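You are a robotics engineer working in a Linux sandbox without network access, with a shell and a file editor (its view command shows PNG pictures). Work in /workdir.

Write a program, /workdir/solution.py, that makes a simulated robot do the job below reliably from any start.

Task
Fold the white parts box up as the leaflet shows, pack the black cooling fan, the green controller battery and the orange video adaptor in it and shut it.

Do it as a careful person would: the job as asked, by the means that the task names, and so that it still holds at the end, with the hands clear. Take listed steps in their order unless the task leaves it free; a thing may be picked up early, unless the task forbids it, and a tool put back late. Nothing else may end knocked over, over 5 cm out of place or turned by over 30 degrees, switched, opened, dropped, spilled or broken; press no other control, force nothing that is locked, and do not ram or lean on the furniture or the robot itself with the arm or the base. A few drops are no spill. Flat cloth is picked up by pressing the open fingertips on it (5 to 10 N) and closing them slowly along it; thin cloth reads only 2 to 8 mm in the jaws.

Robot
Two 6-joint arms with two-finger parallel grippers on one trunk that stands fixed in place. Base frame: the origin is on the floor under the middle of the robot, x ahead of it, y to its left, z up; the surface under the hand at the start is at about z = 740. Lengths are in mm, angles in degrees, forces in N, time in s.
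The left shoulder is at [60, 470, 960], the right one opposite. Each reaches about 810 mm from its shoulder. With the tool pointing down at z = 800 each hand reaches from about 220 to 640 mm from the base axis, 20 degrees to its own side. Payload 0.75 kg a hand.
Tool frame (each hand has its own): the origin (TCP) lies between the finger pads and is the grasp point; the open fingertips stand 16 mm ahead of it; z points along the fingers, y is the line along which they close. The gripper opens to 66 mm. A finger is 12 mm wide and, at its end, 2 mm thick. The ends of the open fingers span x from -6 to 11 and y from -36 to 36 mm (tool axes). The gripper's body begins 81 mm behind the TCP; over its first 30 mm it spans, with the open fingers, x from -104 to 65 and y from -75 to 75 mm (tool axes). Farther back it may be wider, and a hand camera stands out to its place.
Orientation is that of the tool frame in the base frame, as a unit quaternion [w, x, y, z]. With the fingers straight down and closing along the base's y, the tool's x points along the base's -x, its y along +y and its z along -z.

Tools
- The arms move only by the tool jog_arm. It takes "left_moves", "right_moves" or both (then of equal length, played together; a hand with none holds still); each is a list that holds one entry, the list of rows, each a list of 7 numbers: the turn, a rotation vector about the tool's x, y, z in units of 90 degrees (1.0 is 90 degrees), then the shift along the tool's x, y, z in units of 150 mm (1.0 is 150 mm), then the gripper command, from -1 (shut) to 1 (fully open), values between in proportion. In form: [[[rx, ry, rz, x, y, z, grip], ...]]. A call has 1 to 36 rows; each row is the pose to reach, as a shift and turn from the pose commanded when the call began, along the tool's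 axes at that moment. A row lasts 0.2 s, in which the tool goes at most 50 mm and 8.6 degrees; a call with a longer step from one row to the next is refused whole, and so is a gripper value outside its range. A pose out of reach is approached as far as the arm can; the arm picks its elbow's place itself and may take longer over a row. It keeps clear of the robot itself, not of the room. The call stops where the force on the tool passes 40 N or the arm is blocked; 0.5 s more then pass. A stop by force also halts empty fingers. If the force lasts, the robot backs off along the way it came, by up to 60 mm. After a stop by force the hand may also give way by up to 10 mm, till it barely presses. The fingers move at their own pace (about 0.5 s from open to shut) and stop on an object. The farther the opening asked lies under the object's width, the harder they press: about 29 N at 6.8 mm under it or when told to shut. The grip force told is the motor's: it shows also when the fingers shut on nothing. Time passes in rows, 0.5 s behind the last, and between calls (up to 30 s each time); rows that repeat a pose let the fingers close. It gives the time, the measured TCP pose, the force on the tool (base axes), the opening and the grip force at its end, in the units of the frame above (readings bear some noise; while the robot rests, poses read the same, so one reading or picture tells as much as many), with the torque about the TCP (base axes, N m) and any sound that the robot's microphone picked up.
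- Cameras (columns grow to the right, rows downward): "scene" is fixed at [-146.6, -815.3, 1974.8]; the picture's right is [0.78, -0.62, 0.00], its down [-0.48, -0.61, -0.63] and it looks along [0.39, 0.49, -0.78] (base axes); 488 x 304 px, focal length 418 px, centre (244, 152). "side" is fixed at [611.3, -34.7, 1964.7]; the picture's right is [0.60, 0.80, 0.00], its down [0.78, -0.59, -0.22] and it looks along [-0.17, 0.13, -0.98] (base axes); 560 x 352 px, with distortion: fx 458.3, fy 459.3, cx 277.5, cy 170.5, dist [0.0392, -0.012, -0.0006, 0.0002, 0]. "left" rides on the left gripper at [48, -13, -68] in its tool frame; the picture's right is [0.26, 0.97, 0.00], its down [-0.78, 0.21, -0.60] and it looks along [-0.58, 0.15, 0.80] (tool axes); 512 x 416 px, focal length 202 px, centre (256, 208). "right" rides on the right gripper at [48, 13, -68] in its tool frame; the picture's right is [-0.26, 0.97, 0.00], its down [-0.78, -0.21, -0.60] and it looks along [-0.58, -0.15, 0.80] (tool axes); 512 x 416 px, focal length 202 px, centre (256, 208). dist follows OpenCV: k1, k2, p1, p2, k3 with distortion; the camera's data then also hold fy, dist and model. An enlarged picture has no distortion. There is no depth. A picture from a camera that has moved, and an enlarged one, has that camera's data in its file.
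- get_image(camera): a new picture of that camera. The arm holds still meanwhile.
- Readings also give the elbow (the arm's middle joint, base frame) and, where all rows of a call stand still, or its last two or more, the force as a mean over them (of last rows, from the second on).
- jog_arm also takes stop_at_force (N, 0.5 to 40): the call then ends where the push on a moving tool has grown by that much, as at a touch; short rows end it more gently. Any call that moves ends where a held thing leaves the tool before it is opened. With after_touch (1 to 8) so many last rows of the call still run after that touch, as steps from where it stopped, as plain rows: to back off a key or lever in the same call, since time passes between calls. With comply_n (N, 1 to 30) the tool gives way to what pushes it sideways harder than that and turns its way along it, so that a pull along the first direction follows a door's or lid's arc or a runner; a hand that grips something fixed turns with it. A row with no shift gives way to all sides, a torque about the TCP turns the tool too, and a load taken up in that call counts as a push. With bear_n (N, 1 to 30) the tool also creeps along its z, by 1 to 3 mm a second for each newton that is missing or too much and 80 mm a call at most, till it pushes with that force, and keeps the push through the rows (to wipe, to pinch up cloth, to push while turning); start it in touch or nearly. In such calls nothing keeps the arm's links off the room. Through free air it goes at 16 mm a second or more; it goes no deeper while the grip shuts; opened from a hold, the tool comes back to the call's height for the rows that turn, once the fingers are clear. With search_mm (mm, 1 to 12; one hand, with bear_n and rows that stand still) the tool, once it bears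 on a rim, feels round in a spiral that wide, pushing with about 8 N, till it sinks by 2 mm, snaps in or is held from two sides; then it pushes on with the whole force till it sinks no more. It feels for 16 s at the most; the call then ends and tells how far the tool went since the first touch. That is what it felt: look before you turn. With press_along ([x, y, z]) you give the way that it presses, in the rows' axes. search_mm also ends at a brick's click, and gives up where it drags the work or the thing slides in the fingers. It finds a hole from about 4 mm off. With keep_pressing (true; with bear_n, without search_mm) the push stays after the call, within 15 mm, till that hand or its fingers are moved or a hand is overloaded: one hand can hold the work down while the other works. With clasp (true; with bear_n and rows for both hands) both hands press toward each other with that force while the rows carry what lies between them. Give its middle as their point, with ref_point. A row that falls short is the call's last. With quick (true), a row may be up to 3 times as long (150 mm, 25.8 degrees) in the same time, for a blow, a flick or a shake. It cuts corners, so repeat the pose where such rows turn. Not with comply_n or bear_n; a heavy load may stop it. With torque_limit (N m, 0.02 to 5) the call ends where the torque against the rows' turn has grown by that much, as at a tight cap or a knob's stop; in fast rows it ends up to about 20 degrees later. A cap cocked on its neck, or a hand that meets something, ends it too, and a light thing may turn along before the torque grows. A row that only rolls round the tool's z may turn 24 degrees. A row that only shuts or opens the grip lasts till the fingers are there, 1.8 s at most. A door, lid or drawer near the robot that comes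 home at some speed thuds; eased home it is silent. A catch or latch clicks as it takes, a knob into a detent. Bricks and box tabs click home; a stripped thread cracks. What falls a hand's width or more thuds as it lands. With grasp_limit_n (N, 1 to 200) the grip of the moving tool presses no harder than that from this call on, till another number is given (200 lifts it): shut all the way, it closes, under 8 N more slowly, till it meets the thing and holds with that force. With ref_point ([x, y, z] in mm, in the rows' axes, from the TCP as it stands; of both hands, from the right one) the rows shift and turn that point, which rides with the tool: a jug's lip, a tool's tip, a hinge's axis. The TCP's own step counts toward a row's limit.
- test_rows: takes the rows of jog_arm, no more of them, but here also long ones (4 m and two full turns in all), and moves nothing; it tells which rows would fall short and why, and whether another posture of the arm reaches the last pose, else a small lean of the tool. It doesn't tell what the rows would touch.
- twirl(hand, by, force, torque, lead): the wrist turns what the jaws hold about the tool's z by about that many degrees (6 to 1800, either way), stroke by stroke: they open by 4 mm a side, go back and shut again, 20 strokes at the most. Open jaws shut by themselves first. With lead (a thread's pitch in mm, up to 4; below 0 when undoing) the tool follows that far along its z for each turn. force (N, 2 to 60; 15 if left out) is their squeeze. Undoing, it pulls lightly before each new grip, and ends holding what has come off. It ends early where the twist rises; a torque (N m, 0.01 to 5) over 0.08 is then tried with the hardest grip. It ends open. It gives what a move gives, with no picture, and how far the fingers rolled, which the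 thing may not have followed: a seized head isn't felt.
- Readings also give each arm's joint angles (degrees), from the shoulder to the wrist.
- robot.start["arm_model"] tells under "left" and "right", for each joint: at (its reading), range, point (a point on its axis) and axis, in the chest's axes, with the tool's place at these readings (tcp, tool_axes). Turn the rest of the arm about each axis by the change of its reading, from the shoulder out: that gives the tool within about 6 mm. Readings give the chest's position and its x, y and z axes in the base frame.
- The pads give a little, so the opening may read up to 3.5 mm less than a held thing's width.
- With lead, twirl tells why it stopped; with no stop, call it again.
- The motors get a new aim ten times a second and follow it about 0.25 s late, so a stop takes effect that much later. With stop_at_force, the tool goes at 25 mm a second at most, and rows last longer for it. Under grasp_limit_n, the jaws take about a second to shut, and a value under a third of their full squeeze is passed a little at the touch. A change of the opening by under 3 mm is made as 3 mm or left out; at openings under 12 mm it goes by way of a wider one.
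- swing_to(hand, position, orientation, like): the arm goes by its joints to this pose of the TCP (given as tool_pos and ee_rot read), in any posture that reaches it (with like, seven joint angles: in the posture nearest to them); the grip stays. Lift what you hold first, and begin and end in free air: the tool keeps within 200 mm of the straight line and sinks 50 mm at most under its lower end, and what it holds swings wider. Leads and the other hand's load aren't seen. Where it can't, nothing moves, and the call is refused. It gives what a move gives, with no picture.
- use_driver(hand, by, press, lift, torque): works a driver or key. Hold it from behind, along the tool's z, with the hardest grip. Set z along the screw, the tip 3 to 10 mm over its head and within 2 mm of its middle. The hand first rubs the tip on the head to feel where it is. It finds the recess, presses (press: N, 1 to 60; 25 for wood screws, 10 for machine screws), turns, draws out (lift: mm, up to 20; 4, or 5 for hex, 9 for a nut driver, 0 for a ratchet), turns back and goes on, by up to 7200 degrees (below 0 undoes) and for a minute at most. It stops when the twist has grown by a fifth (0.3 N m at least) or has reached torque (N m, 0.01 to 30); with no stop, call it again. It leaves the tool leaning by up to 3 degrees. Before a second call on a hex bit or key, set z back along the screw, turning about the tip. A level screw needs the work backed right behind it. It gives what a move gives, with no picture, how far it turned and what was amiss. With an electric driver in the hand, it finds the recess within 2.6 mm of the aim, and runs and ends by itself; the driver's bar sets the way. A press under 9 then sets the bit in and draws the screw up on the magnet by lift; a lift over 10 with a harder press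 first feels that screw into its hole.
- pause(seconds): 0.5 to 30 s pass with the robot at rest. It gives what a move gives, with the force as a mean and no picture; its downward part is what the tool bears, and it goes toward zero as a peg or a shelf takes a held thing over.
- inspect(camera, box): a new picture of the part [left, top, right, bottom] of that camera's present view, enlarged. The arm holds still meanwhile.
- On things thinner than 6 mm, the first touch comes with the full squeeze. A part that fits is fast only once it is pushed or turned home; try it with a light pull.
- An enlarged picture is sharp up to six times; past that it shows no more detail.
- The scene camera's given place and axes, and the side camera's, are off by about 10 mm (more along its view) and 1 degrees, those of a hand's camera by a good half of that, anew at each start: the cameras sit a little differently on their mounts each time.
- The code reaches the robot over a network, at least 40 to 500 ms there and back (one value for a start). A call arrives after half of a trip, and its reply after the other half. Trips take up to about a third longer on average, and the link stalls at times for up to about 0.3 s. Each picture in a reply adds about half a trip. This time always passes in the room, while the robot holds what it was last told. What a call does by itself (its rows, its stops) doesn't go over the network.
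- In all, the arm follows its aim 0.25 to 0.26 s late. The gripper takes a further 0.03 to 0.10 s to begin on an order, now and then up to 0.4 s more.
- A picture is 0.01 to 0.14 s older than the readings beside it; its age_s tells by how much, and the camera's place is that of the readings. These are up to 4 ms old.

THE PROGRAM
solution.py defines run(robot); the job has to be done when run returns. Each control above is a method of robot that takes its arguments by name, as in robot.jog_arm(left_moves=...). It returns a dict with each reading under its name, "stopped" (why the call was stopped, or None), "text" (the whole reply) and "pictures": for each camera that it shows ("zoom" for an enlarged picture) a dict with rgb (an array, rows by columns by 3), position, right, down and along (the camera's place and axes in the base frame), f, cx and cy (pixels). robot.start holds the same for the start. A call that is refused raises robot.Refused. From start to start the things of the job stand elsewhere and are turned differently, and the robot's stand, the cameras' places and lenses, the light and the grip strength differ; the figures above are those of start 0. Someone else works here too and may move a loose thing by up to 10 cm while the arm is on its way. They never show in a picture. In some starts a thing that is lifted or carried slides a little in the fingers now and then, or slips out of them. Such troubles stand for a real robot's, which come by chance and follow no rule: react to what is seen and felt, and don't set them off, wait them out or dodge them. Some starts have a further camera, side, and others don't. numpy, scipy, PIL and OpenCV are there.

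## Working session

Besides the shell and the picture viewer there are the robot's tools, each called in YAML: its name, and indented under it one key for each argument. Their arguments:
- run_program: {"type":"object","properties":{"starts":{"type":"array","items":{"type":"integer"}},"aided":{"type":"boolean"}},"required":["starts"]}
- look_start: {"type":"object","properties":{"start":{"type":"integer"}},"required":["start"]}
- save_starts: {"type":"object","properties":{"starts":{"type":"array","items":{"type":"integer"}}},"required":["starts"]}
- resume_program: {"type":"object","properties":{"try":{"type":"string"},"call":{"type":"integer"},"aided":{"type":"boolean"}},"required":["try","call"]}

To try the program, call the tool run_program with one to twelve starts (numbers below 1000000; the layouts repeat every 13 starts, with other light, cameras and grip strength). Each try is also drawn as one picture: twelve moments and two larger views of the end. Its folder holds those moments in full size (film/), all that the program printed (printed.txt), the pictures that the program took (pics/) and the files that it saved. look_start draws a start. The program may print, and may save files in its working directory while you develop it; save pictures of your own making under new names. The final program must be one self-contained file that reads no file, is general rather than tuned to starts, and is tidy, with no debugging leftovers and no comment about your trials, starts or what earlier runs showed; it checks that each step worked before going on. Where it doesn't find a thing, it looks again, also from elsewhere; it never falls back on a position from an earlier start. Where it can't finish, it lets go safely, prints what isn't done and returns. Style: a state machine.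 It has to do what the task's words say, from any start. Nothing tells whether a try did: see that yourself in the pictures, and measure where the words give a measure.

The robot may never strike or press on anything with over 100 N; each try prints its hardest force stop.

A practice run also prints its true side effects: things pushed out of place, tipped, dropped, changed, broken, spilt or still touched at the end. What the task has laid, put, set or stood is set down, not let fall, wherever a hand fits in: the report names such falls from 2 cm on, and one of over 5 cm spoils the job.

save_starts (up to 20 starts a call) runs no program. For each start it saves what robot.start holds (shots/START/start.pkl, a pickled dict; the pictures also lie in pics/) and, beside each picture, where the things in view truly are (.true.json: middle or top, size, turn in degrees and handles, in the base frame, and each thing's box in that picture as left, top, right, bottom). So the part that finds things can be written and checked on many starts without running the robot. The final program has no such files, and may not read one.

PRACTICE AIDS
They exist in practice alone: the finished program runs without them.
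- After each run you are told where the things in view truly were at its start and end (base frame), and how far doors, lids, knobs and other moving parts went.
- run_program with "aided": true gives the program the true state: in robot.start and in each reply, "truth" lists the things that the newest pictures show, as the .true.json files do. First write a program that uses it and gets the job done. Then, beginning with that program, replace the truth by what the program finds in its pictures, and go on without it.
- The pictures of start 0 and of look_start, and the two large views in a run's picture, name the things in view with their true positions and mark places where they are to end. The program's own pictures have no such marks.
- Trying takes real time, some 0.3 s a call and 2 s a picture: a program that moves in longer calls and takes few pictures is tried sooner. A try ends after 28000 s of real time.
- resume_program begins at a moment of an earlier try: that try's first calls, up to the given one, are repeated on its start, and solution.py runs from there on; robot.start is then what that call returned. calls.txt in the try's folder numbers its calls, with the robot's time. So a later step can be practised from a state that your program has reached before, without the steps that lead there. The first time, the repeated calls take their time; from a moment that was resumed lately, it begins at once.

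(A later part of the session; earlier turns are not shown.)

```bash
cd /workdir; cat src/m_main.py; cat tmp/s.sh
```

```text
# ---------------------------------------------------------------- the job

# Card springs back, so each crease is folded well past where it has to rest.
# name: the least angle at rest, the angle that it is folded to, the most that the hand leans for that
FOLDS = {
    'side+': (81, 149, CRANK), 'side-': (81, 149, CRANK),
    'front ear+': (74, 149, None), 'front ear-': (74, 149, None),
    'back ear+': (80, 153, None), 'back ear-': (80, 153, None),
    'inner': (90, 175, None), 'front': (45, 93, 34),
    'wing+': (84, 148, CRANK), 'wing-': (84, 148, CRANK), 'flap': (50, 105, 24),
}
EARS = ('back ear+', 'front ear+', 'front ear-', 'back ear-')
MOST_MISHAPS = 14


class Job:
    """The state machine. Each state checks its part of the job, takes one step if that is not done, and gives the
    state that comes next."""

    def __init__(self, robot):
        self.rig, self.state, self.mishaps = Rig(robot), self.calibrate, 0
        self.tries, self.whole_folds, self.unsettled = collections.Counter(), collections.Counter(), False

    def count(self, what, most):
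        self.tries[what] += 1
        if self.tries[what] > most:
            raise Hopeless(f'{what} did not work in {most} tries')

    def crease(self, *names):
        """Takes one step at one of these creases; tells whether they all rest as they should."""
        rig = self.rig
        names = [name for name in names if rig.box.folded(name) < FOLDS[name][0] - 2 * self.whole_folds[name]]
        if not names:
            return True
        jobs = {name: (ear_job if name in EARS else flap_job)(rig, name) for name in names}
        if not any(ways_here(rig, job, 3) for job in jobs.values()):
            stage(rig, [[way for part, in jobs.values() for way in part]], jobs.values())
        name = max(names, key=lambda name: (bool(ways_here(rig, jobs[name], 3)), bool(ways_here(rig, jobs[name])),
                                            rig.box.folded(name)))
        (_, goal, lean), later = FOLDS[name], [jobs[other] for other in names if other != name]
        self.count(f'folding the {name}', 14)
        if name in EARS:
            tuck_ear(rig, name, goal + min(2, self.whole_folds[name]), later)
            self.whole_folds[name] += rig.box.folded(name) > 50
        else:
            self.whole_folds[name] += fold_flap(rig, name, goal + 3 * min(2, self.whole_folds[name]), lean, later)
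        return False

    def calibrate(self):
        """getting its bearings"""
        self.count('finding the flat box', 3)
        calibrate(self.rig)
        return self.find_things

    def find_things(self):
        """finding the things to pack"""
        for name in THINGS:
            if name not in self.rig.items:
                self.count(f'finding the {name}', 3)
                find_thing(self.rig, name)
        return self.gather

    def gather(self):
        """bringing the things within reach"""
        for item in sorted(self.rig.items.values(), key=lambda item: item.middle[1]):
            if not any(grip.lean <= MOST_LEAN for grip, _ in grips(self.rig, item, [self.rig.right])):
                self.count(f'moving the {item.name}', 5)
                clear_away(self.rig, item.name)
                return self.gather
        return self.fold_sides

    def fold_sides(self):
        """folding the sides up"""
        return self.tuck_ears if self.crease(*SIDES) else self.fold_sides

    def tuck_ears(self):
        """folding the ears in"""
        if min(self.rig.box.angle[name] for name in SIDES) < 55:
            return self.fold_sides
        return self.crease_inner if self.crease(*EARS) else self.tuck_ears

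    def crease_inner(self):
        """creasing the inner wall"""
        return self.fold_front if self.rig.box.angle['front'] > 10 or self.crease('inner') else self.crease_inner

    def fold_front(self):
        """folding the front wall up"""
        return self.roll_in if self.crease('front') else self.fold_front

    def roll_in(self):
        """rolling the inner wall in"""
        if self.rig.box.folded('inner') > 165 and (self.rig.clicks >= 2 or self.tries['rolling the wall in'] > 2):
            return self.fold_lid_flaps
        self.count('rolling the wall in', 6)
        roll_wall(self.rig)
        return self.roll_in

    def fold_lid_flaps(self):
        """folding the lid's wings and flap in"""
        done = self.crease('back ear+', 'back ear-') and self.crease('wing+', 'wing-') and self.crease('flap')
        return self.raise_back if done else self.fold_lid_flaps

    def raise_back(self):
        """folding the back wall up"""
        if self.rig.box.angle['back'] > 28:
            return self.pack
        self.count('raising the back wall', 5)
        raise_back(self.rig, [pack_job(self.rig), shut_job(self.rig)])
        return self.raise_back

    def pack(self):
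        """packing the things"""
        rig = self.rig
        waiting = [item for item in rig.items.values() if not in_its_place(item, rig.box)
                   and not (item.inside(rig.box) and self.tries[f'packing the {item.name}'] > 2)]
        if not waiting:
            return self.shut
        item = min(waiting, key=lambda item: (not item.inside(rig.box), list(THINGS).index(item.name)))
        self.count(f'packing the {item.name}', 8)
        stage(rig, pack_job(rig), [shut_job(rig)])
        pack(rig, item.name)
        return self.pack

    def shut(self):
        """shutting the lid"""
        if lid_turn(self.rig.box) > 175:
            return None
        self.count('shutting the lid', 4)
        shut_lid(self.rig)
        return self.shut

    def settle(self):
        """Lets go, takes the hands away, and looks at what has become of the box."""
        rig = self.rig
        withdraw(rig)
        if self.state == self.roll_in and rig.clicks >= 2:
            rig.box, rig.doubts = rig.box.rolled(), {}
        if self.state not in (self.calibrate, self.find_things):
            arm = rig.left if rig.box.middle[1] > 0 else rig.right
            rig.park(rig.other(arm))
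            survey(rig, arm)

    def step(self):
        try:
            if self.unsettled:
                self.settle()
                self.unsettled = False
            self.state = self.state()
        except Hopeless:
            raise
        except Failed as failure:
            self.rig.note('MISHAP', failure)
            self.unsettled, self.mishaps = True, self.mishaps + 1
            if self.mishaps > MOST_MISHAPS:
                raise Hopeless(failure)


def withdraw(rig):
    """Sets down what a hand carries, and opens and lifts the hands that are at their work; one that holds the box
    down goes last."""
    for arm in sorted(rig.arms, key=lambda arm: bool(np.any(arm.push)) and arm.grip == 0):
        carries = arm.grip == 0 and arm.opening > 25
        if carries or arm.at()[2] < TABLE + 75 or np.any(arm.push):
            rig.restate(arm)
            arm.stay()
            if carries:
                with contextlib.suppress(Failed):
                    rig.play(Path(arm).by(Z * min(0, TABLE + 12 - arm.at()[2]), speed=25), stop_at_force=20)
            path = Path(arm).to(grip=arm.opening + 14).wait(0.6).by(Z * 25 - arm.axes[:, 2] * 15, grip=OPEN, speed=40)
            rig.play(path.by(Z * 50, speed=80), grasp_limit_n=200)


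def run(robot):
    job = Job(robot)
    try:
        while job.state:
            job.step()
    except Hopeless as reason:
        print(f'Not done: stopped while {job.state.__doc__}: {reason}')
    with contextlib.suppress(Failed):
        withdraw(job.rig)
        for arm in job.rig.arms:
            job.rig.park(arm)
#!/bin/bash
# s.sh run start from to [extra exclude pattern]: log between these times, shortened
cd /workdir; awk -v a=$3 -v b=$4 '{ if ($1 ~ /^[0-9]+s$/) t=$1+0; if (t>=a && t<=b) print }' runs/$1_start$2/log.txt | grep -v -E "STATE|A inside|released|nudged|planned|drawn|level|items|closed|left the tool|${5:-zzzz}" | sed -e 's/  */ /g; s/\[ /[/g; s/front ear/fe/g; s/back ear/be/g; s/, 74[012]\]/]/; s/REJECTED/REJ/' | cut -c1-${W:-170}
```

```bash
cd /workdir; for s in 13 15 18 25 20 24; do echo "== $s"; awk '/--- raise|--- shut/ {f=1} f' runs/102_start$s/log.txt | grep -E "shut|over|flap|pinned|entered|down|see|MISHAP|!!" | sed -e 's/  */ /g; s/\[ /[/g; s/front ear/fe/g; s/back ear/be/g' | awk '/--- shut/ {g=1} g' | cut -c1-200 | head -40; done
```

```text
== 13
1458s #504 --- shut: [346, 34, 741] 1 
1461s see #506 hov n251 0.79 d[-2.3 1.1] 0.9 
1477s #510 over: [346, 34, 741] 1 back=91 lid=67 | l e[4.3 2.3 0.6] F[-4 8 5] w50.4 g0.3
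1486s #516 flap: [347, 32, 741] 2 lid=65 flap=75 | r e[1.4 -0.9 -1.8] F[-3 -7 -1] w50.0 g0.0
1492s #521 flap: [348, 30, 741] 2 flap=94 | r e[1.3 0.1 -0.1] F[-2 -7 -3] w50.0 g0.0
1495s #523 flap: [348, 30, 741] 1 flap=104 | r e[-0.1 -0.4 1.1] F[-6 -12 0] w50.0 g0.2
1498s #525 pinned: [347, 30, 741] 1 back=88 lid=74 flap=108 | r e[-3. 2.6 -0.4] F[4 2 8] w50.4 g0.9
1501s #526 entered: [348, 30, 741] 1 flap=110 | l e[6.2 0.4 11.5] F[-7 14 21] w51.2 g2.3 || e[-2.7 1.7 -0.7] F[4 0 9]
1504s #528 down 176 57.5: [344, 18, 741] 1 be-=89 back=86 lid=85 flap=91 | l e[1.2 -3.6 4.5] F[-3 3 7] w50.4 g0.1
1505s #529 down 178 56.0: [344, 18, 741] 1 lid=87 | l e[1.3 -4. 5.3] F[-1 0 6] w50.4 g0.7
1507s #530 down 180 52.4: [344, 18, 741] 1 lid=90 flap=88 | l e[1.3 -3.9 3.9] F[-5 5 6] w50.4 g0.4
1508s #531 down 182 50.4: [344, 18, 741] 1 lid=92 | l e[1.3 -4.1 4.2] F[-4 3 6] w50.4 g0.1
1522s see #536 n284 0.80 d[-1.5 1.2] 0.3 side-=89+4 be-=89-6 back=87+1 lid=93-0 
1522s STATE shut #536 cpu 196
== 15
2035s #803 --- shut: [338, -11, 741] 5 
2038s see #805 hov n272 0.84 d[0.9 0.1] -0.1 
2053s #809 over: [352, -25, 741] 4 be+=100 front=91 back=91 lid=43 wing-=78 | l e[16.6 5.2 20.5] F[-10 25 27] w50.7 g1.6
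2060s #814 flap: [354, -31, 741] 5 be+=105 front=89 wing-=75 | r e[0. -0.4 -0.9] F[-5 -6 1] w49.9 g0.2
2062s #816 flap: [354, -31, 741] 5 flap=98 | r e[0.5 -0.5 0.1] F[-4 -6 1] w50.2 g0.4
2065s #819 flap: [354, -32, 741] 5 be+=103 flap=108 | r e[0.5 0.5 0.3] F[-5 -8 2] w49.9 g0.0
2069s #822 pinned: [355, -34, 741] 5 flap=119 | r e[-0.7 1.1 1. ] F[0 -1 11] w49.9 g0.0
 !! #824 stopped in row 9 (left hand): the force on the tool passed its limit at 40 N F[-0.3 2.1 1.6] [2. 3. 1.3]
2074s MISHAP stopped in row 9 (left hand): the force on the tool passed its limit at 40 N (the readings are from after the stop); the commanded pose is now the measured one
2074s STATE shut #827 cpu 300
2086s see #832 n400 0.65 d[2.9 0.3] -0.2 back=47+2 lid=22-2 wing-=74+4 REJECTED ['back', 'lid']
2098s see #834 n439 0.66 d[2.2 0.7] -0.6 back=47-0 lid=22+0 REJECTED ['back', 'lid']
2111s see #836 n406 0.69 d[3.2 0.6] -0.3 back=47-1 lid=22+1 wing+=90-45 REJECTED []
2111s #836 --- shut: [361, -71, 741] 8 be-=85 back=47 lid=22 flap=84
2123s see #838 hov n266 0.81 d[1.4 0.2] -0.3 
2137s #842 over: [376, -87, 741] 7 be+=95 front=91 back=91 lid=43 wing-=73 | l e[15.9 1.2 22. ] F[-9 23 22] w50.4 g0.6
2146s #849 flap: [379, -92, 741] 8 be+=98 front=89 | r e[0.6 -1.3 -0.6] F[-4 -5 2] w50.2 g0.1
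2150s #854 flap: [379, -93, 741] 8 be+=94 flap=92 | r e[2.2 -5.5 -2.6] F[-8 -15 -4] w50.2 g0.6
2156s #859 flap: [381, -93, 741] 9 be+=90 lid=41 flap=98 | r e[4.5 -7.8 -2.7] F[-5 -14 -2] w50.4 g1.5
2159s #862 pinned: [382, -93, 741] 9 back=89 lid=45 flap=102 | r e[8.1 -8. 2.1] F[-4 -14 14] w50.4 g0.7
 !! #864 stopped in row 5 (left hand): the force on the tool passed its limit at 40 N F[1.6 -2.3 2.6] [0.3 0.7 2.8]
2164s MISHAP stopped in row 5 (left hand): the force on the tool passed its limit at 40 N (the readings are from after the stop); the commanded pose is now the measured one
== 18
1463s #580 --- shut: [375, -12, 741] 1 
1466s see #582 hov n286 0.80 d[0.1 0.9] -0.6 
1481s #586 over: [388, -24, 741] 0 be+=95 back=91 lid=43 wing-=78 | l e[18.3 6.2 20.5] F[-9 22 24] w50.7 g1.5
1486s #590 flap: [390, -30, 741] 0 be+=98 wing-=75 | r e[0.3 -0.4 -0.6] F[-7 -7 2] w50.0 g0.0
1492s #595 flap: [390, -31, 741] 1 be+=92 flap=77 | r e[3.4 -3.1 -3.7] F[7 0 -5] w50.0 g0.0
1497s #600 flap: [391, -31, 741] 1 be+=90 flap=79 | r e[4.2 -7.7 -3.9] F[-4 -13 -3] w50.0 g0.0
1500s #603 pinned: [392, -32, 741] 1 flap=84 | r e[6.8 -5.8 0.7] F[1 -8 11] w50.0 g0.0
 !! #605 stopped in row 5 (left hand): the force on the tool passed its limit at 40 N F[-3.6 5.1 2.3] [-3.2 -1.9 4.5]
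1505s MISHAP stopped in row 5 (left hand): the force on the tool passed its limit at 40 N (the readings are from after the stop); the commanded pose is now the measured one
1505s STATE shut #608 cpu 194
1516s see #613 n416 0.70 d[1.5 -0.9] -0.9 be+=90-5 back=47+0 lid=23-0 wing+=91-18 flap=38+31 REJECTED []
1527s see #615 n540 0.66 d[2.5 -0.2] -0.8 be+=90-6 back=47-2 lid=23+4 wing+=91-15 flap=38+35 REJECTED ['back', 'lid']
1543s see #617 n458 0.76 d[0.6 0.4] -0.8 be+=90-4 back=47+0 lid=23+0 flap=38+39 WRONG
1543s #617 --- shut: [397, -59, 741] 3 back=47 lid=23 flap=38
1558s see #619 hov n289 0.81 d[0. -0.2] -0.7 
1572s #623 over: [414, -73, 741] 1 be+=93 back=91 lid=44 wing-=73 | l e[18.8 4.1 22.5] F[-10 20 21] w50.7 g1.1
1576s #626 flap: [415, -76, 741] 2 be-=95 | r e[1. -0.5 -0.1] F[-8 -7 2] w50.0 g0.0
1578s #628 flap: [416, -76, 741] 2 | r e[-0.2 0.4 -1. ] F[-6 -6 1] w50.0 g0.0
1580s #630 flap: [416, -77, 741] 2 | r e[0.5 -0.9 -0.1] F[-7 -8 2] w50.0 g0.2
1584s #633 pinned: [417, -78, 741] 2 flap=48 | r e[2.7 -2.3 2.6] F[-4 -8 14] w50.0 g0.0
 !! #635 stopped in row 8 (left hand): the force on the tool passed its limit at 40 N F[3.6 -3. 2.4] [-1.7 -1.2 2.7]
1589s MISHAP stopped in row 8 (left hand): the force on the tool passed its limit at 40 N (the readings are from after the stop); the commanded pose is now the measured one
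1589s STATE shut #638 cpu 221
1593s MISHAP the left arm has no clear way
1593s STATE shut #640 cpu 221
1593s MISHAP the left arm has no clear way
== 25
1881s #680 --- shut: [354, 12, 741] 4 
1890s see #683 hov n288 0.82 d[-0.8 -0.2] 0.7 
1906s #687 over: [368, -2, 741] 3 be+=98 back=91 lid=43 wing-=78 | l e[16.8 5.2 19.9] F[-9 22 26] w50.3 g1.3
1912s #690 flap: [370, -6, 741] 4 be+=104 wing-=75 | r e[0.4 -0.2 -0.5] F[-6 -8 1] w50.0 g0.1
1913s #691 flap: [370, -6, 741] 4 | r e[-0. -1. 0.1] F[-7 -9 1] w50.0 g0.0
1919s #696 flap: [371, -7, 741] 4 be+=94 flap=62 | r e[2.4 -4.8 -2.9] F[-6 -14 0] w50.3 g0.3
1923s #699 pinned: [373, -8, 741] 5 be+=90 flap=68 | r e[6.8 -4.4 2.9] F[-5 -15 12] w50.3 g0.6
 !! #701 stopped in row 5 (left hand): the force on the tool passed its limit at 40 N F[-1.6 3.5 2.3] [-3.3 -3.4 2. ]
1929s MISHAP stopped in row 5 (left hand): the force on the tool passed its limit at 40 N (the readings are from after the stop); the commanded pose is now the measured one
1929s STATE shut #704 cpu 200
1947s see #710 n210 0.48 d[7. 24.4] 179.9 back=48+43 lid=23+65 wing-=74+7 flap=26+30 REJECTED ['back', 'lid']
1975s see #712 n60 0.76 d[7. 19.1] 95.7 back=61+4 lid=30+15 wing-=74+8 flap=16+41 REJECTED ['back', 'lid']
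2002s see #714 n325 0.84 d[1.5 -0.9] 0.6 back=48-0 lid=25+1 
2051s #728 down: [374, -31, 741] 13 | r e[-0.4 -1. -0.1] F[1 0 4] w31.4 g17.2
2055s #730 --- shut: [374, -31, 741] 13 
2058s see #732 hov n288 0.82 d[-1.4 0.1] 0.5 
2072s #736 over: [387, -45, 741] 14 be-=93 back=91 lid=44 wing-=72 flap=16 | l e[11.3 1. 21.7] F[-11 22 24] w50.0 g0.5
2083s #743 flap: [390, -50, 741] 15 be-=96 flap=-34 | r e[3.2 -1.9 -0.2] F[0 -6 1] w49.6 g0.0
2089s #748 flap: [390, -50, 741] 15 be-=94 flap=-57 | r e[2.9 -1.8 -0. ] F[-3 -8 2] w49.6 g0.1
2095s #753 flap: [391, -51, 741] 15 be-=90 flap=-67 | r e[4.5 -5.3 -0.4] F[-3 -12 3] w49.6 g0.1
2100s #756 pinned: [392, -51, 741] 15 flap=-71 | r e[7.6 -3.5 4.4] F[1 -8 16] w49.6 g0.1
 !! #758 stopped in row 7 (left hand): the force on the tool passed its limit at 40 N F[1.6 -0.2 3.1] [-2.5 -4.5 1.1]
2106s MISHAP stopped in row 7 (left hand): the force on the tool passed its limit at 40 N (the readings are from after the stop); the commanded pose is now the measured one
2106s STATE shut #761 cpu 260
2111s MISHAP the left arm has no clear way
== 20
1629s #636 --- shut: [370, 1, 741] -1 
1639s see #639 hov n302 0.80 d[-1.5 0.8] 0.5 
1654s #643 over: [370, 1, 741] -1 back=91 lid=66 | l e[4.9 3.3 0.9] F[-6 8 6] w49.5 g0.1
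1659s #646 flap: [369, -1, 741] -1 | r e[0.4 -0.6 0. ] F[-3 -5 2] w50.1 g0.1
1662s #649 flap: [369, -1, 741] -1 flap=93 | r e[0. 0.1 0.2] F[-3 -5 3] w50.1 g0.1
1664s #651 flap: [369, -1, 741] -1 flap=102 | r e[0.4 -0.3 -0.8] F[-6 -10 0] w50.1 g0.0
1666s #653 pinned: [369, -1, 741] -1 lid=72 flap=109 | r e[0.4 1.9 0.7] F[4 2 15] w50.1 g0.1
1669s #654 entered: [369, -2, 741] -1 be-=90 lid=76 flap=107 | l e[4.6 1.2 6.7] F[-7 11 12] w49.5 g0.5 || e[1.9 -0.8 -0.3] F[2 -2 15]
1672s #656 down 176 56.4: [370, -2, 741] -1 lid=84 flap=95 | l e[4. 0.7 3.3] F[-4 6 6] w49.5 g0.1
1673s #657 down 178 53.1: [370, -2, 741] -1 lid=87 flap=93 | l e[4. 0.3 2.4] F[-6 8 6] w49.5 g0.0
1674s #658 down 180 52.3: [370, -2, 741] -1 | l e[4.2 0.3 3.8] F[-5 8 5] w49.5 g0.0
1675s #659 down 182 50.1: [370, -2, 741] -1 lid=90 wing-=88 flap=90 | l e[4. -0. 3.9] F[-6 6 6] w49.5 g0.0
1689s see #664 n187 0.64 d[1.7 8.5] 0.5 back=53+9 lid=54-8 REJECTED []
1706s see #666 n278 0.80 d[0.3 1.5] 0.2 back=53+1 lid=54-1 
1706s STATE shut #666 cpu 242
1706s #666 --- shut: [368, -5, 741] -1 be-=86 back=53 lid=54 wing-=86 flap=88
1720s see #669 hov n305 0.80 d[-0.9 0.6] 0.5 
 !! #673 stopped in row 16 (left hand): the force on the tool passed its limit at 40 N F[0.1 -0.4 -0.2] [0.2 -1.1 1.4]
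1734s MISHAP stopped in row 16 (left hand): the force on the tool passed its limit at 40 N (the readings are from after the stop); the commanded pose is now the measured one
1734s STATE shut #677 cpu 242
1746s see #682 n493 0.76 d[0.6 -0.1] -0.4 back=52-1 lid=54+1 
== 24
1489s #551 --- shut: [345, -7, 741] 0 
1492s see #553 hov n311 0.80 d[0.6 -0.3] -0.2 
1507s #557 over: [358, -20, 741] -2 be+=97 back=91 lid=43 wing-=78 | l e[19.9 6.1 20.6] F[-10 25 27] w50.8 g1.7
1513s #561 flap: [361, -25, 741] -1 be+=101 wing-=75 | r e[0.2 -0.6 -1. ] F[-4 -4 2] w50.4 g0.0
1518s #566 flap: [361, -26, 741] -1 be+=96 flap=88 | r e[1.6 -2.6 -3.3] F[-2 -8 -5] w50.0 g0.0
1523s #571 flap: [362, -27, 741] 0 be+=92 flap=94 | r e[3. -6.3 -3.9] F[-7 -16 -3] w50.0 g0.0
1527s #574 pinned: [364, -30, 741] 0 flap=120 | r e[-2.8 5.1 0.6] F[1 0 6] w50.4 g0.9
1530s #576 entered: [364, -36, 741] 0 wing-=73 flap=128 | l e[24.8 -3.3 34.2] F[-6 17 29] w50.0 g0.5 || e[-3.2 4.2 -1.8] F[0 -2 5]
1534s #579 down 176 88.4: [365, -41, 741] 0 be+=90 be-=90 flap=80 | l e[24. -5.9 35.3] F[-3 11 28] w49.7 g0.1
1536s #581 down 178 86.9: [365, -43, 741] 0 | l e[23.9 -6.7 36.1] F[-6 14 28] w49.7 g0.1
1539s #583 down 180 84.0: [365, -46, 741] 0 | l e[23.7 -6.6 35.5] F[-4 12 29] w50.0 g0.0
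1541s #585 down 182 83.7: [366, -47, 741] 0 | l e[23.8 -7.1 37.5] F[-3 12 28] w50.0 g0.0
1543s #587 down 184 83.7: [366, -49, 741] 0 | l e[24.3 -8.5 39.7] F[-1 9 30] w50.0 g0.5
1545s #589 down 186 80.1: [366, -52, 741] 1 be-=92 wing-=71 | l e[23.9 -8.6 38.4] F[0 10 30] w50.0 g0.9
1547s #591 down 188 76.4: [367, -55, 741] 1 be-=90 | l e[23.4 -8.1 37. ] F[0 7 28] w49.7 g0.0
1564s see #597 n133 0.40 d[-6.5 -47.4] -0.9 be+=86-6 back=55+30 lid=24+62 wing-=71+12 flap=80+10 REJECTED ['back', 'lid']
1583s see #599 n17 0.61 d[-17.8 114.5] -1.5 back=48-3 lid=22+22 wing-=71+19 flap=80+12 REJECTED ['back', 'lid']
1596s see #601 n166 0.48 d[5.2 34.7] -1.4 front=90+5 back=48+36 lid=22+70 wing+=91-4 wing-=71+19 flap=80+11 REJECTED ['back', 'lid']
1618s see #603 n163 0.35 d[-4.2 39.4] 179.3 side+=89-4 front=90+5 back=48+47 lid=22+59 wing-=71+19 flap=80+10 REJECTED ['back', 'lid']
1635s see #605 n193 0.40 d[-3.9 9. ] 0.2 back=48+45 lid=22+62 wing-=71+15 flap=80+11 REJECTED ['back', 'lid']
1635s MISHAP the box does not show as it should
1635s STATE shut #605 cpu 314
1664s see #609 n166 0.41 d[2.6 53.6] -0.9 back=34+51 lid=17+76 wing-=71+20 flap=79+11 REJECTED ['back', 'lid']
1685s see #611 n215 0.64 d[1.2 36.5] 0.1 front=90-4 back=34+61 lid=17+99 wing+=91-6 wing-=71+19 flap=78+12 REJECTED []
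1696s see #613 n299 0.55 d[-0.7 11.2] -0.1 be+=83+6 inner=179-5 back=34+21 lid=17+4 wing+=91-8 wing-=71+19 flap=78+18 REJECTED ['back', 'lid']
1718s see #616 n370 0.78 d[1.3 0.2] 0.3 back=34+56 lid=17+102 wing+=91-6 wing-=71+22 flap=78+12 REJECTED ['back', 'lid']
```

```bash
cd /workdir; ls runs/102_start15 runs/102_start15/film | head -80; cat src/d_look.py
```

```text
runs/102_start15:
calls.txt
film
film.png
job0002.pkl
job0060.pkl
job0064.pkl
job0171.pkl
job0182.pkl
job0193.pkl
job0204.pkl
job0226.pkl
job0238.pkl
job0253.pkl
job0264.pkl
job0273.pkl
job0281.pkl
job0290.pkl
job0306.pkl
job0322.pkl
job0337.pkl
job0345.pkl
job0364.pkl
job0375.pkl
job0386.pkl
job0411.pkl
job0440.pkl
job0452.pkl
job0467.pkl
job0485.pkl
job0496.pkl
job0581.pkl
job0603.pkl
job0614.pkl
job0633.pkl
job0646.pkl
job0657.pkl
job0675.pkl
job0688.pkl
job0706.pkl
job0717.pkl
job0730.pkl
job0751.pkl
job0769.pkl
job0786.pkl
job0793.pkl
job0803.pkl
job0827.pkl
log.txt
open.pkl
pics
printed.txt
solution.py
texts.txt
v0059.pkl
v0062.pkl
v0064.pkl
v0086.pkl
v0100.pkl
v0105.pkl
v0118.pkl
v0134.pkl
v0145.pkl
v0159.pkl
v0171.pkl
v0182.pkl
v0193.pkl
v0204.pkl
v0211.pkl
v0226.pkl
v0238.pkl
v0249.pkl
v0251.pkl
v0253.pkl
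v0264.pkl
v0273.pkl
v0281.pkl
v0290.pkl
v0297.pkl
v0306.pkl


# ---------------------------------------------------------------- looking

SIGHT = unit(vec(-0.25, 0, 1))      # the way, in the tool's axes, in which its camera sees clear of the fingers


def apart(q, other):
    return np.linalg.norm((q - other) * (1, 1.5, 1, 0.7, 1, 0.3))


def viewpoints(rig, arm, target, near, far, spread, room=25, count=60):
    """Postures with that much room about them, from which the hand's camera looks at about the target."""
    uniform, things, found = rig.random.uniform, rig.box.spheres(), []
    z = unit(np.c_[uniform(-0.9, 0.9, (5000, 2)), -np.ones(5000)])
    y = unit(np.cross(z, uniform(-1, 1, z.shape) * (1, 1, 0)))
    axes = np.stack([np.cross(y, z), y, z], -1)
    cameras = target + uniform(-spread, spread, z.shape) * (1, 1, 0) - axes @ SIGHT * uniform(near, far, (len(z), 1))
    postures = arm.true.estimate(cameras - axes @ arm.mount[0], axes, 565)
    for q in postures[(arm.true.margin(postures) > 6) & (postures[:, 4] > 12) & (np.abs(postures[:, 3]) < 100)]:
        if len(found) < count and rig.clearance(arm, q, things) > room:
            found.append(q)
    return found


def visit(rig, arm, postures, most):
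    """Takes pictures from so many of these postures, in their order, leaving out those that are like an earlier one."""
    rig.open(arm)
    visited = []
    for q in postures:
        if len(visited) < most and all(apart(q, other) > 25 for other in visited):
            visited.append(q)
            try:
                rig.travel(arm, q)
            except Unreachable:
                continue
            yield rig.view(arm)


def note_items(rig, view):
    """Takes note of the things that the picture shows; gives their names."""
    found = {name: find_item(view, name, rig.box) for name in THINGS}
    found = {name: item for name, item in found.items() if item and np.linalg.norm(item.middle - view.place) < 480}
    rig.items.update(found)
    rig.far_limit = max([rig.far_limit] + [item.middle[0] + 30 for item in found.values()])
    return list(found)


def survey(rig, arm):
    """Measures the box, and the creases that are in doubt, from where they show best; if need be from elsewhere."""
    visited = []
    for attempt in range(5):
        box, frames = rig.box, rig.box.frames()
        spots = [frames[name][0] @ SAMPLES[name][0].mean(0) + frames[name][1] for name in rig.doubts]
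        postures = viewpoints(rig, arm, np.mean([box.middle, *spots, *spots], 0), 200 + 25 * attempt, 330 + 25 * attempt, 40)
        postures = [q for q in postures if all(apart(q, other) > 30 for other in visited)]
        postures.sort(key=lambda q: vagueness(arm.foreseen(q), box, rig.doubts) + apart(q, arm.q) / 250)
        for view in itertools.islice(visit(rig, arm, postures, 4), 1):
            visited.append(arm.q)
            fit = recognise_box(view, box, rig.doubts)
            if fit.count > 90 and fit.share > 0.62:
                rig.box = fit.box
            note_items(rig, view)
            if fit.count > 90 and fit.share > 0.72 - 0.025 * attempt:
                rig.doubts = {name: limits for name, limits in rig.doubts.items() if attempt < 2 and not fit.shows(name)}
                if not rig.doubts:
                    return
    raise Failed('the box does not show as it should')


def find_thing(rig, name):
    """Looks for a thing: first where it was last seen, then all over the table."""
    spots = [rig.items[name].middle] if name in rig.items else []
    spots += [vec(x, y, TABLE) for x, y in ((470, -150), (590, -170), (340, -120), (560, 40), (360, 60), (470, -320),
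                                            (470, 220), (470, 400))]
    for spot in spots:
        arm = rig.right if spot[1] < 70 else rig.left
        rig.park(rig.other(arm))
        postures = viewpoints(rig, arm, spot, 260, 360, 15)
        postures.sort(key=lambda q: apart(q, arm.q) / 300 + unit(spot - arm.camera(q)[0])[2])
        for view in visit(rig, arm, postures, 2):
            if name in note_items(rig, view):
                return
    raise Failed(f'the {name} does not show')
```

```bash
cd /workdir; cat src/b_box.py; cat src/x_dev.py | head -80
```

```text
# ---------------------------------------------------------------- the box

CARD = 2.8


def mirrored(outline):
    return [(-u, v) for u, v in reversed(outline)]


def symmetric(outline):
    return outline + mirrored(outline)


SIDE = [(86.5, -73.2), (131, -73.2), (131, 73.2), (86.5, 73.2)]
FRONT_EAR = [(89, -73.2), (89, -131.3), (119, -131.3), (129, -113), (129, -73.2)]
BACK_EAR = [(129, 73.2), (129, 106.5), (118, 125.6), (89, 125.6), (89, 73.2)]
WING = [(81.7, 127), (91, 130.7), (100, 138.8), (111, 153), (118.8, 169), (118.8, 244), (81.7, 257.3)]
SLOT = [(29.7, -72.5), (29.7, -67.5), (66.5, -67.5), (66.5, -72.5)]

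# The flat blank in the floor's axes (u across, v toward the lid).
# name: the panel it hangs on, the middle of the crease, the way from there onto it, the outline
PANELS = {
    'floor': (None, (0, 0), (0, 1), symmetric([(86.5, -76.6), (86.5, 76.6)])),
    'side+': ('floor', (86.5, 0), (1, 0), SIDE),
    'side-': ('floor', (-86.5, 0), (-1, 0), mirrored(SIDE)),
    'front ear+': ('side+', (109, -73.2), (0, -1), FRONT_EAR),
    'front ear-': ('side-', (-109, -73.2), (0, -1), mirrored(FRONT_EAR)),
    'back ear+': ('side+', (109, 73.2), (0, 1), BACK_EAR),
    'back ear-': ('side-', (-109, 73.2), (0, 1), mirrored(BACK_EAR)),
    'front': ('floor', (0, -76.6), (0, -1), symmetric([(86.5, -121.7), (86.5, -76.6)])),
    'top': ('front', (0, -121.7), (0, -1), symmetric([(83.5, -128.4), (83.5, -121.7)])),
    'inner': ('top', (0, -128.4), (0, -1),
              symmetric([(31, -171), (31.5, -174), (64, -174), (64.5, -171), (80.4, -171), (83.5, -128.4)])),
    'back': ('floor', (0, 76.6), (0, 1), symmetric([(86, 76.6), (86, 121.7)])),
    'lid': ('back', (0, 121.7), (0, 1), symmetric([(81.7, 121.7), (81.7, 264.8)])),
    'wing+': ('lid', (81.7, 203), (1, 0), WING),
    'wing-': ('lid', (-81.7, 203), (-1, 0), mirrored(WING)),
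    'flap': ('lid', (0, 264.8), (0, 1), symmetric([(77, 264.8), (65.5, 301.3)])),
}


def ancestry(name):
    return [name] + ancestry(PANELS[name][0]) if name else []


def outline_samples(name, step=4.0):
    """Points along a panel's outline: place, outward normal, and whether the card is cut there."""
    shapes = [np.float32(panel[3]) for panel in PANELS.values()]
    _, crease, way, outline = PANELS[name]
    rows = []
    for loop in [outline] + ([SLOT, mirrored(SLOT)] if name == 'floor' else []):
        for a, b in zip(np.array(loop, float), np.roll(loop, -1, axis=0)):
            normal, count = unit(b - a)[::-1] * (1, -1), int(np.linalg.norm(b - a) // step)
            for point in a + (b - a) * (np.arange(count)[:, None] + 0.5) / count:
                beyond = tuple(map(float, point + normal / 2))
                cut = loop is not outline or not any(cv2.pointPolygonTest(s, beyond, False) > 0 for s in shapes)
                if cut or abs(np.dot(point - crease, way)) < 0.1:
                    rows.append([*point, CARD / 2, *normal, 0, cut])
    rows = np.array(rows)
    return rows[:, :3], rows[:, 3:6], rows[:, 6] > 0


def convex(outline):
    """The outward normals of an outline's convex hull, and how far out each side lies."""
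    hull = cv2.convexHull(np.float32(outline))[:, 0]
    normals = unit(np.roll(hull, -1, axis=0) - hull)[:, ::-1] * (1, -1)
    return normals, (hull * normals).sum(1)


SAMPLES = {name: outline_samples(name) for name in PANELS}
HULLS = {name: convex(panel[3]) for name, panel in PANELS.items()}
CREASES, SIDES = list(PANELS)[1:], ('side+', 'side-')
CARRIED = {name: [other for other in PANELS if name in ancestry(other)] for name in PANELS}


class Box:
    """Where the box lies and how far each crease is folded."""

    def __init__(self, x, y, yaw):
        self.middle, self.yaw = vec(x, y, TABLE), yaw
        self.angle = {name: 0.0 for name in PANELS}

    @property
    def axes(self):
        return rot(Z, self.yaw)

    @property
    def place(self):
        return vec(*self.middle[:2], self.yaw)

    def at(self, u, v, height=0.0):
        return self.middle + self.axes @ (u, v, height)

    def local(self, point):
        return (point - self.middle) @ self.axes

    def placed(self, x, y, yaw):
        new = Box(x, y, yaw)
        new.angle = dict(self.angle)
        return new

    def rolled(self):
        """The box with its front wall rolled in."""
        new = self.placed(*self.place)
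        new.angle.update(dict.fromkeys((*SIDES, 'front ear+', 'front ear-', 'front'), 89.0), top=80.0, inner=98.0)
        return new

    def folded(self, name):
        """A crease's angle. The two creases of the wall's narrow top count as one, the inner wall's."""
        return self.angle[name] + self.angle['top'] * (name == 'inner')

    def fold(self, name, angle):
        self.angle[name] = angle - self.angle['top'] * (name == 'inner')

    def covered(self, name):
        """Whether the panel is a front ear that the raised wall hides too much to go by."""
        return name.startswith('front ear') and self.angle['front'] > 25

    def frames(self):
        """For each panel, the turn and shift that take its flat coordinates into the room."""
        frames = {'floor': (self.axes, self.middle)}
        for name, (parent, crease, way, _) in list(PANELS.items())[1:]:
            turn, pivot = rot(np.cross((*way, 0), Z), self.angle[name]), vec(*crease, CARD / 2)
            R, t = frames[parent]
            frames[name] = R @ turn, R @ (pivot - turn @ pivot) + t
        return frames

    def spheres(self):
        """The box's outlines as spheres, to keep clear of."""
        points = np.vstack([SAMPLES[name][0][::4] @ R.T + t for name, (R, t) in self.frames().items()])
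        return np.c_[points, np.full(len(points), 6.0)]

    def hides(self, eye, points):
        """Which of the points the card hides from the eye."""
        hidden = np.zeros(len(points), bool)
        for name, (R, t) in self.frames().items():
            start, ends = (eye - t) @ R - Z * CARD / 2, (points - t) @ R - Z * CARD / 2
            behind = ends[:, 2] * np.sign(start[2]) < -0.6 * CARD
            hits = start[:2] + (ends[behind] - start)[:, :2] * (start[2] / (start[2] - ends[behind, 2:]))
            hidden[behind] |= (hits @ HULLS[name][0].T - HULLS[name][1]).max(1) < 1.5
        return hidden

    def edges(self, eye, names=PANELS):
        """The edges of these panels that show from the eye: points, tangents, the way to the darker side, whether
        that way is certain, and the panel of each."""
        parts, frames = [], self.frames()
        for name in names:
            (points, normals, cut), (R, t) = SAMPLES[name], frames[name]
            points, normals = points @ R.T + t, normals @ R.T
            inside, parent = np.sign(R[:, 2] @ (eye - points[0])), frames[PANELS[name][0] or name][0]
            corner = min(inside, np.sign(parent[:, 2] @ (eye - points[~cut].mean(0)))) if not cut.all() else inside
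            face, bend = R[:, 2] * inside, np.tan(np.radians(min(self.angle[name], 100) / 2))
            rim_shows = cut & (((eye - points) * normals).sum(1) > 0)
            on_table = cut & (points[:, 2] < TABLE + 2 * CARD) & (abs(face[2]) > 0.98)
            tangents, panel = np.cross(face, normals), np.full(len(cut), name, object)
            near = points + np.where(cut[:, None], face, R[:, 2] * corner - normals * bend * max(corner, -0.4)) * CARD / 2
            columns = near, tangents, np.where(rim_shows[:, None], normals - face, normals), rim_shows | on_table, panel
            parts.append([column[cut | (self.angle[name] > 35)] for column in columns])
            wide = rim_shows & ((unit(eye - points) * normals).sum(1) > 0.45) & (points[:, 2] > TABLE + 2 * CARD)
            columns = points - face * CARD / 2, tangents, face + 0 * normals, wide, panel
            parts.append([column[wide] for column in columns])
        columns = [np.concatenate(column) for column in zip(*parts)]
        shown = ~self.hides(eye, columns[0]) & ~np.isin(columns[4], [name for name in names if self.covered(name)])
        return [column[shown] for column in columns]

    def turning(self, points, owners):
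        """For each crease: how far these points, which lie on those panels, move for a degree of folding."""
        frames, moves = self.frames(), []
        for name in CREASES:
            (_, crease, way, _), (R, t) = PANELS[name], frames[PANELS[name][0]]
            swing = np.cross(R @ np.cross((*way, 0), Z), points - (R @ (*crease, CARD / 2) + t))
            moves.append(np.radians(swing) * np.isin(owners, CARRIED[name])[:, None])
        return np.array(moves)


# ---------------------------------------------------------------- the things to pack

HEIGHT = 16.0
THINGS = {  # name: length, width, place in the box (u, v)
    'battery': (54, 34, (-30, 31)),
    'adaptor': (52, 32, (31, 31)),
    'fan': (50, 50, (-8, -28)),
}


class Item:
    """A thing to pack, with its length along the yaw."""

    def __init__(self, name, x, y, yaw, floor=0.0):
        self.name, self.middle, self.yaw = name, vec(x, y, TABLE + floor), yaw
        self.length, self.width, self.slot = THINGS[name]
        self.symmetry = 90 if self.length == self.width else 180

    def corners(self):
        half = vec(self.length, self.width) / 2
        points = [(*((half - cut) * signs), z) for signs in itertools.product((-1, 1), repeat=2)
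                  for cut in ((0, 2.5), (2.5, 0)) for z in (0, HEIGHT)]
        return self.middle + points @ rot(Z, self.yaw).T

    def spheres(self):
        spots = itertools.product(*(np.linspace(8 - size / 2, size / 2 - 8, 4) for size in (self.length, self.width)))
        return np.array([(*(self.middle + rot(Z, self.yaw) @ (*spot, HEIGHT / 2)), 9.0) for spot in spots])

    def inside(self, box):
        return bool(np.all(np.abs(box.local(self.middle)[:2]) < (75, 62)))

import pickle, time, os, sys, traceback, io
np.set_printoptions(precision=1, suppress=True, linewidth=250)
TRUE={'side+':'right side','side-':'left side','front ear+':'right front ear','front ear-':'left front ear','back ear+':'right back ear','back ear-':'left back ear','front':'front wall','top':'wall top','inner':'inner wall','back':'back wall','lid':'lid','wing+':'right lid wing','wing-':'left lid wing','flap':'lid flap'}
NAMES={'fan':'black cooling fan','battery':'green controller battery','adaptor':'orange video adaptor'}
HELP=False
_call=Rig.call
def _dev_call(rig, tool, **k):
    r=_call(rig, tool, **k)
    if not hasattr(rig,'truth'): rig.truth={}; rig.fresh=set(); rig.calls=0
    rig.calls+=1; rig.t=r.get('time_s',getattr(rig,'t',0)); rig.fresh=set()
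    for t in r.get('truth',[]):
        n=t['name'].replace('white parts box ',''); rig.truth[n]=t; rig.fresh.add(n)
    for l in r['text'].split('\n'):
        if 'sound' in l or 'heard' in l or 'click' in l or 'thud' in l or 'short' in l or 'stopped in' in l: _write(f'   !! #{rig.calls} '+re.sub('the commanded pose.*|, approached as far as the arm can|\\(the readings.*','',l)[:130]+f" F{rig.left.force} {rig.right.force}")
    rest=[l for l in r['text'].split('\n') if not re.match(r'(time_s|left_|right_|chest|truth)',l) and len(l)<400]
    if tool!='get_image': open('texts.txt','a').write(f'#{rig.calls} '+' | '.join(rest)[:400]+'\n')
    return r
Rig.call=_dev_call
def _write(m): open('log.txt','a').write(m+'\n')
def _note(rig,*a): _write(f"{getattr(rig,'t',0):.0f}s "+' '.join(f'{x:.1f}' if isinstance(x,float) else str(x) for x in a))
Rig.note=_note
def _log(rig,tag,arm=None):
    b=rig.truth.get('white parts box',{'centre':[*rig.box.middle],'yaw':rig.box.yaw}); ang={k:round(rig.truth[v]['now']) for k,v in TRUE.items() if v in rig.fresh and abs(rig.truth[v]['now'])>1.5}
    last=getattr(rig,'shown',{}); ch={k:v for k,v in ang.items() if abs(last.get(k,0)-v)>1}; rig.shown={**last,**ch}
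    m=f"#{rig.calls} {tag}: {[int(v) for v in b['centre']]} {b['yaw']:.0f}"+(f" t{b['tilt']}" if b.get('tilt') else '')+' '+' '.join(f'{k}={v}' for k,v in ch.items())
    if arm: m+=f" | {arm.name[0]} e{arm.at()-arm.goal()} F{np.round(arm.force).astype(int)} w{arm.opening} g{arm.squeeze}"
    if arm and np.any(rig.other(arm).push): o=rig.other(arm); m+=f" || e{o.at()-o.goal()} F{np.round(o.force).astype(int)}"
    rig.note(m)
Rig.log=_log
def aided(rig): return 'white parts box' in rig.truth and rig.box.place[0]!=440
def true_box(rig):
    t=rig.truth['white parts box']; v=vec(*t['centre'][:2],t['yaw'])
    if not hasattr(rig,'shift'): rig.shift=rig.box.place-v; rig.shift[2]=wrap(rig.shift[2])
    b=rig.box.placed(*(v+rig.shift))
    for k,n in TRUE.items():
        if n in rig.truth: b.angle[k]=rig.truth[n]['now']
    return b
def _slip(rig,arm,c):
    if aided(rig): n=Crease(true_box(rig),c.name,c.hand); a=arm.at(c.finger(INNER,arm.opening)); rig.note('      A inside',-(a-n.origin)@n.out,'z',a[2]-TABLE,'tilt',np.degrees(np.arcsin(arm.axes[:,2]@n.out)))
Rig.slip=_slip
_view=Rig.view
def _dev_view(rig,arm):
    v=_view(rig,arm); v.call=rig.calls; RIG[:]=[rig]; return v
Rig.view=_dev_view; RIG=[]
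def keep(rig,v,**k):
    b=true_box(rig) if aided(rig) else rig.box
    pickle.dump(dict(rgb=v.rgb,f=v.focal,cx=v.centre[0]+.5,cy=v.centre[1]+.5,position=v.place,right=v.axes[:,0],down=v.axes[:,1],along=v.axes[:,2],box=tuple(b.place),angle=b.angle,**k),open(f'v{v.call:04d}.pkl','wb'))
_fit_box=fit_box; _recognise=recognise_box
def report(F,view,box,doubts,wide):
    rig=RIG[0]; b=F.box; m=f"  see #{view.call}{'' if wide else ' hov'} n{F.count} {F.share:.2f} "; un=[n for n in doubts if not F.shows(n)]
    ok=F.count>(90 if wide else 50) and F.share>(0.72 if wide else 0.66) and not un
    if wide: keep(rig,view,guess=(tuple(box.place),dict(box.angle)),doubts=dict(doubts),search=(28,9))
    if not aided(rig): rig.note(m,b.place,*[f'{n}={b.folded(n):.0f}' for n in doubts],'' if ok else f'REJECTED {un}'); return F
    t=true_box(rig); d=t.local(b.middle)[:2]; dy=wrap(b.yaw-t.yaw); da={n:b.folded(n)-t.folded(n) for n in CREASES if n!='top' and not t.covered(n)}
    off=np.linalg.norm(d)>5 or abs(dy)>2.5 or (wide and max(map(abs,da.values()))>9)
    rig.note(m+f'd{d} {dy:.1f}',*[f'{n}={t.folded(n):.0f}{v:+.0f}' for n,v in da.items() if n in doubts or (wide and abs(v)>4)],'WRONG' if off and ok else '' if ok else f'REJECTED {un}')
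    if off and ok and HELP: F.box=t
    return F
def fit_box(view,box,doubts,shift,turn):
    F=_fit_box(view,box,doubts,shift,turn); return F if shift else report(F,view,box,doubts,False)
def recognise_box(view,box,doubts): return report(_recognise(view,box,doubts),view,box,doubts,True)
_note_items=note_items
def note_items(rig,view):
    names=_note_items(rig,view); s=''
    for n in names:
        it=rig.items[n]
        if NAMES[n] in rig.truth and hasattr(rig,'shift'):
            t=rig.truth[NAMES[n]]; e=np.linalg.norm(it.middle[:2]-t['centre'][:2]-rig.shift[:2]); s+=f" {n} {e:.0f}/{wrap(it.yaw-t['yaw'],it.symmetry):.0f}"+(' BADITEM' if e>12 else '')
        else: s+=f' {n} {it.middle[:2]} {it.yaw:.0f}'
    if sys._getframe(1).f_code.co_name!='survey' or 'BAD' in s: rig.note(f'  items #{view.call}'+s); keep(rig,view,items={n:rig.truth.get(v) for n,v in NAMES.items()},shift=getattr(rig,'shift',None))
    return names
_slide=slide_box
def slide_box(rig,hold,place): rig.log(f"--- slide {hold.arm.name} {'pinch' if hold.how is None else 'push'} {hold.poses[0][0]} to {place}"); _slide(rig,hold,place)
_calibrate=calibrate
def calibrate(rig):
    st=rig.robot.start; f='/workdir/cal/'+'_'.join(f'{v:.0f}' for v in st['left_tool_pos']+st['right_tool_pos'])+f"_{int(st['pictures']['scene']['rgb'].mean())}.pkl"
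    if CACHE and os.path.exists(f):
        d=pickle.load(open(f,'rb')); rig.box=Box(*d['box']); rig.far_limit=d['far']
        for arm in rig.arms: arm.error,arm.mount=d[arm.name]; arm.true=arm.chain.corrected(arm.error)
```

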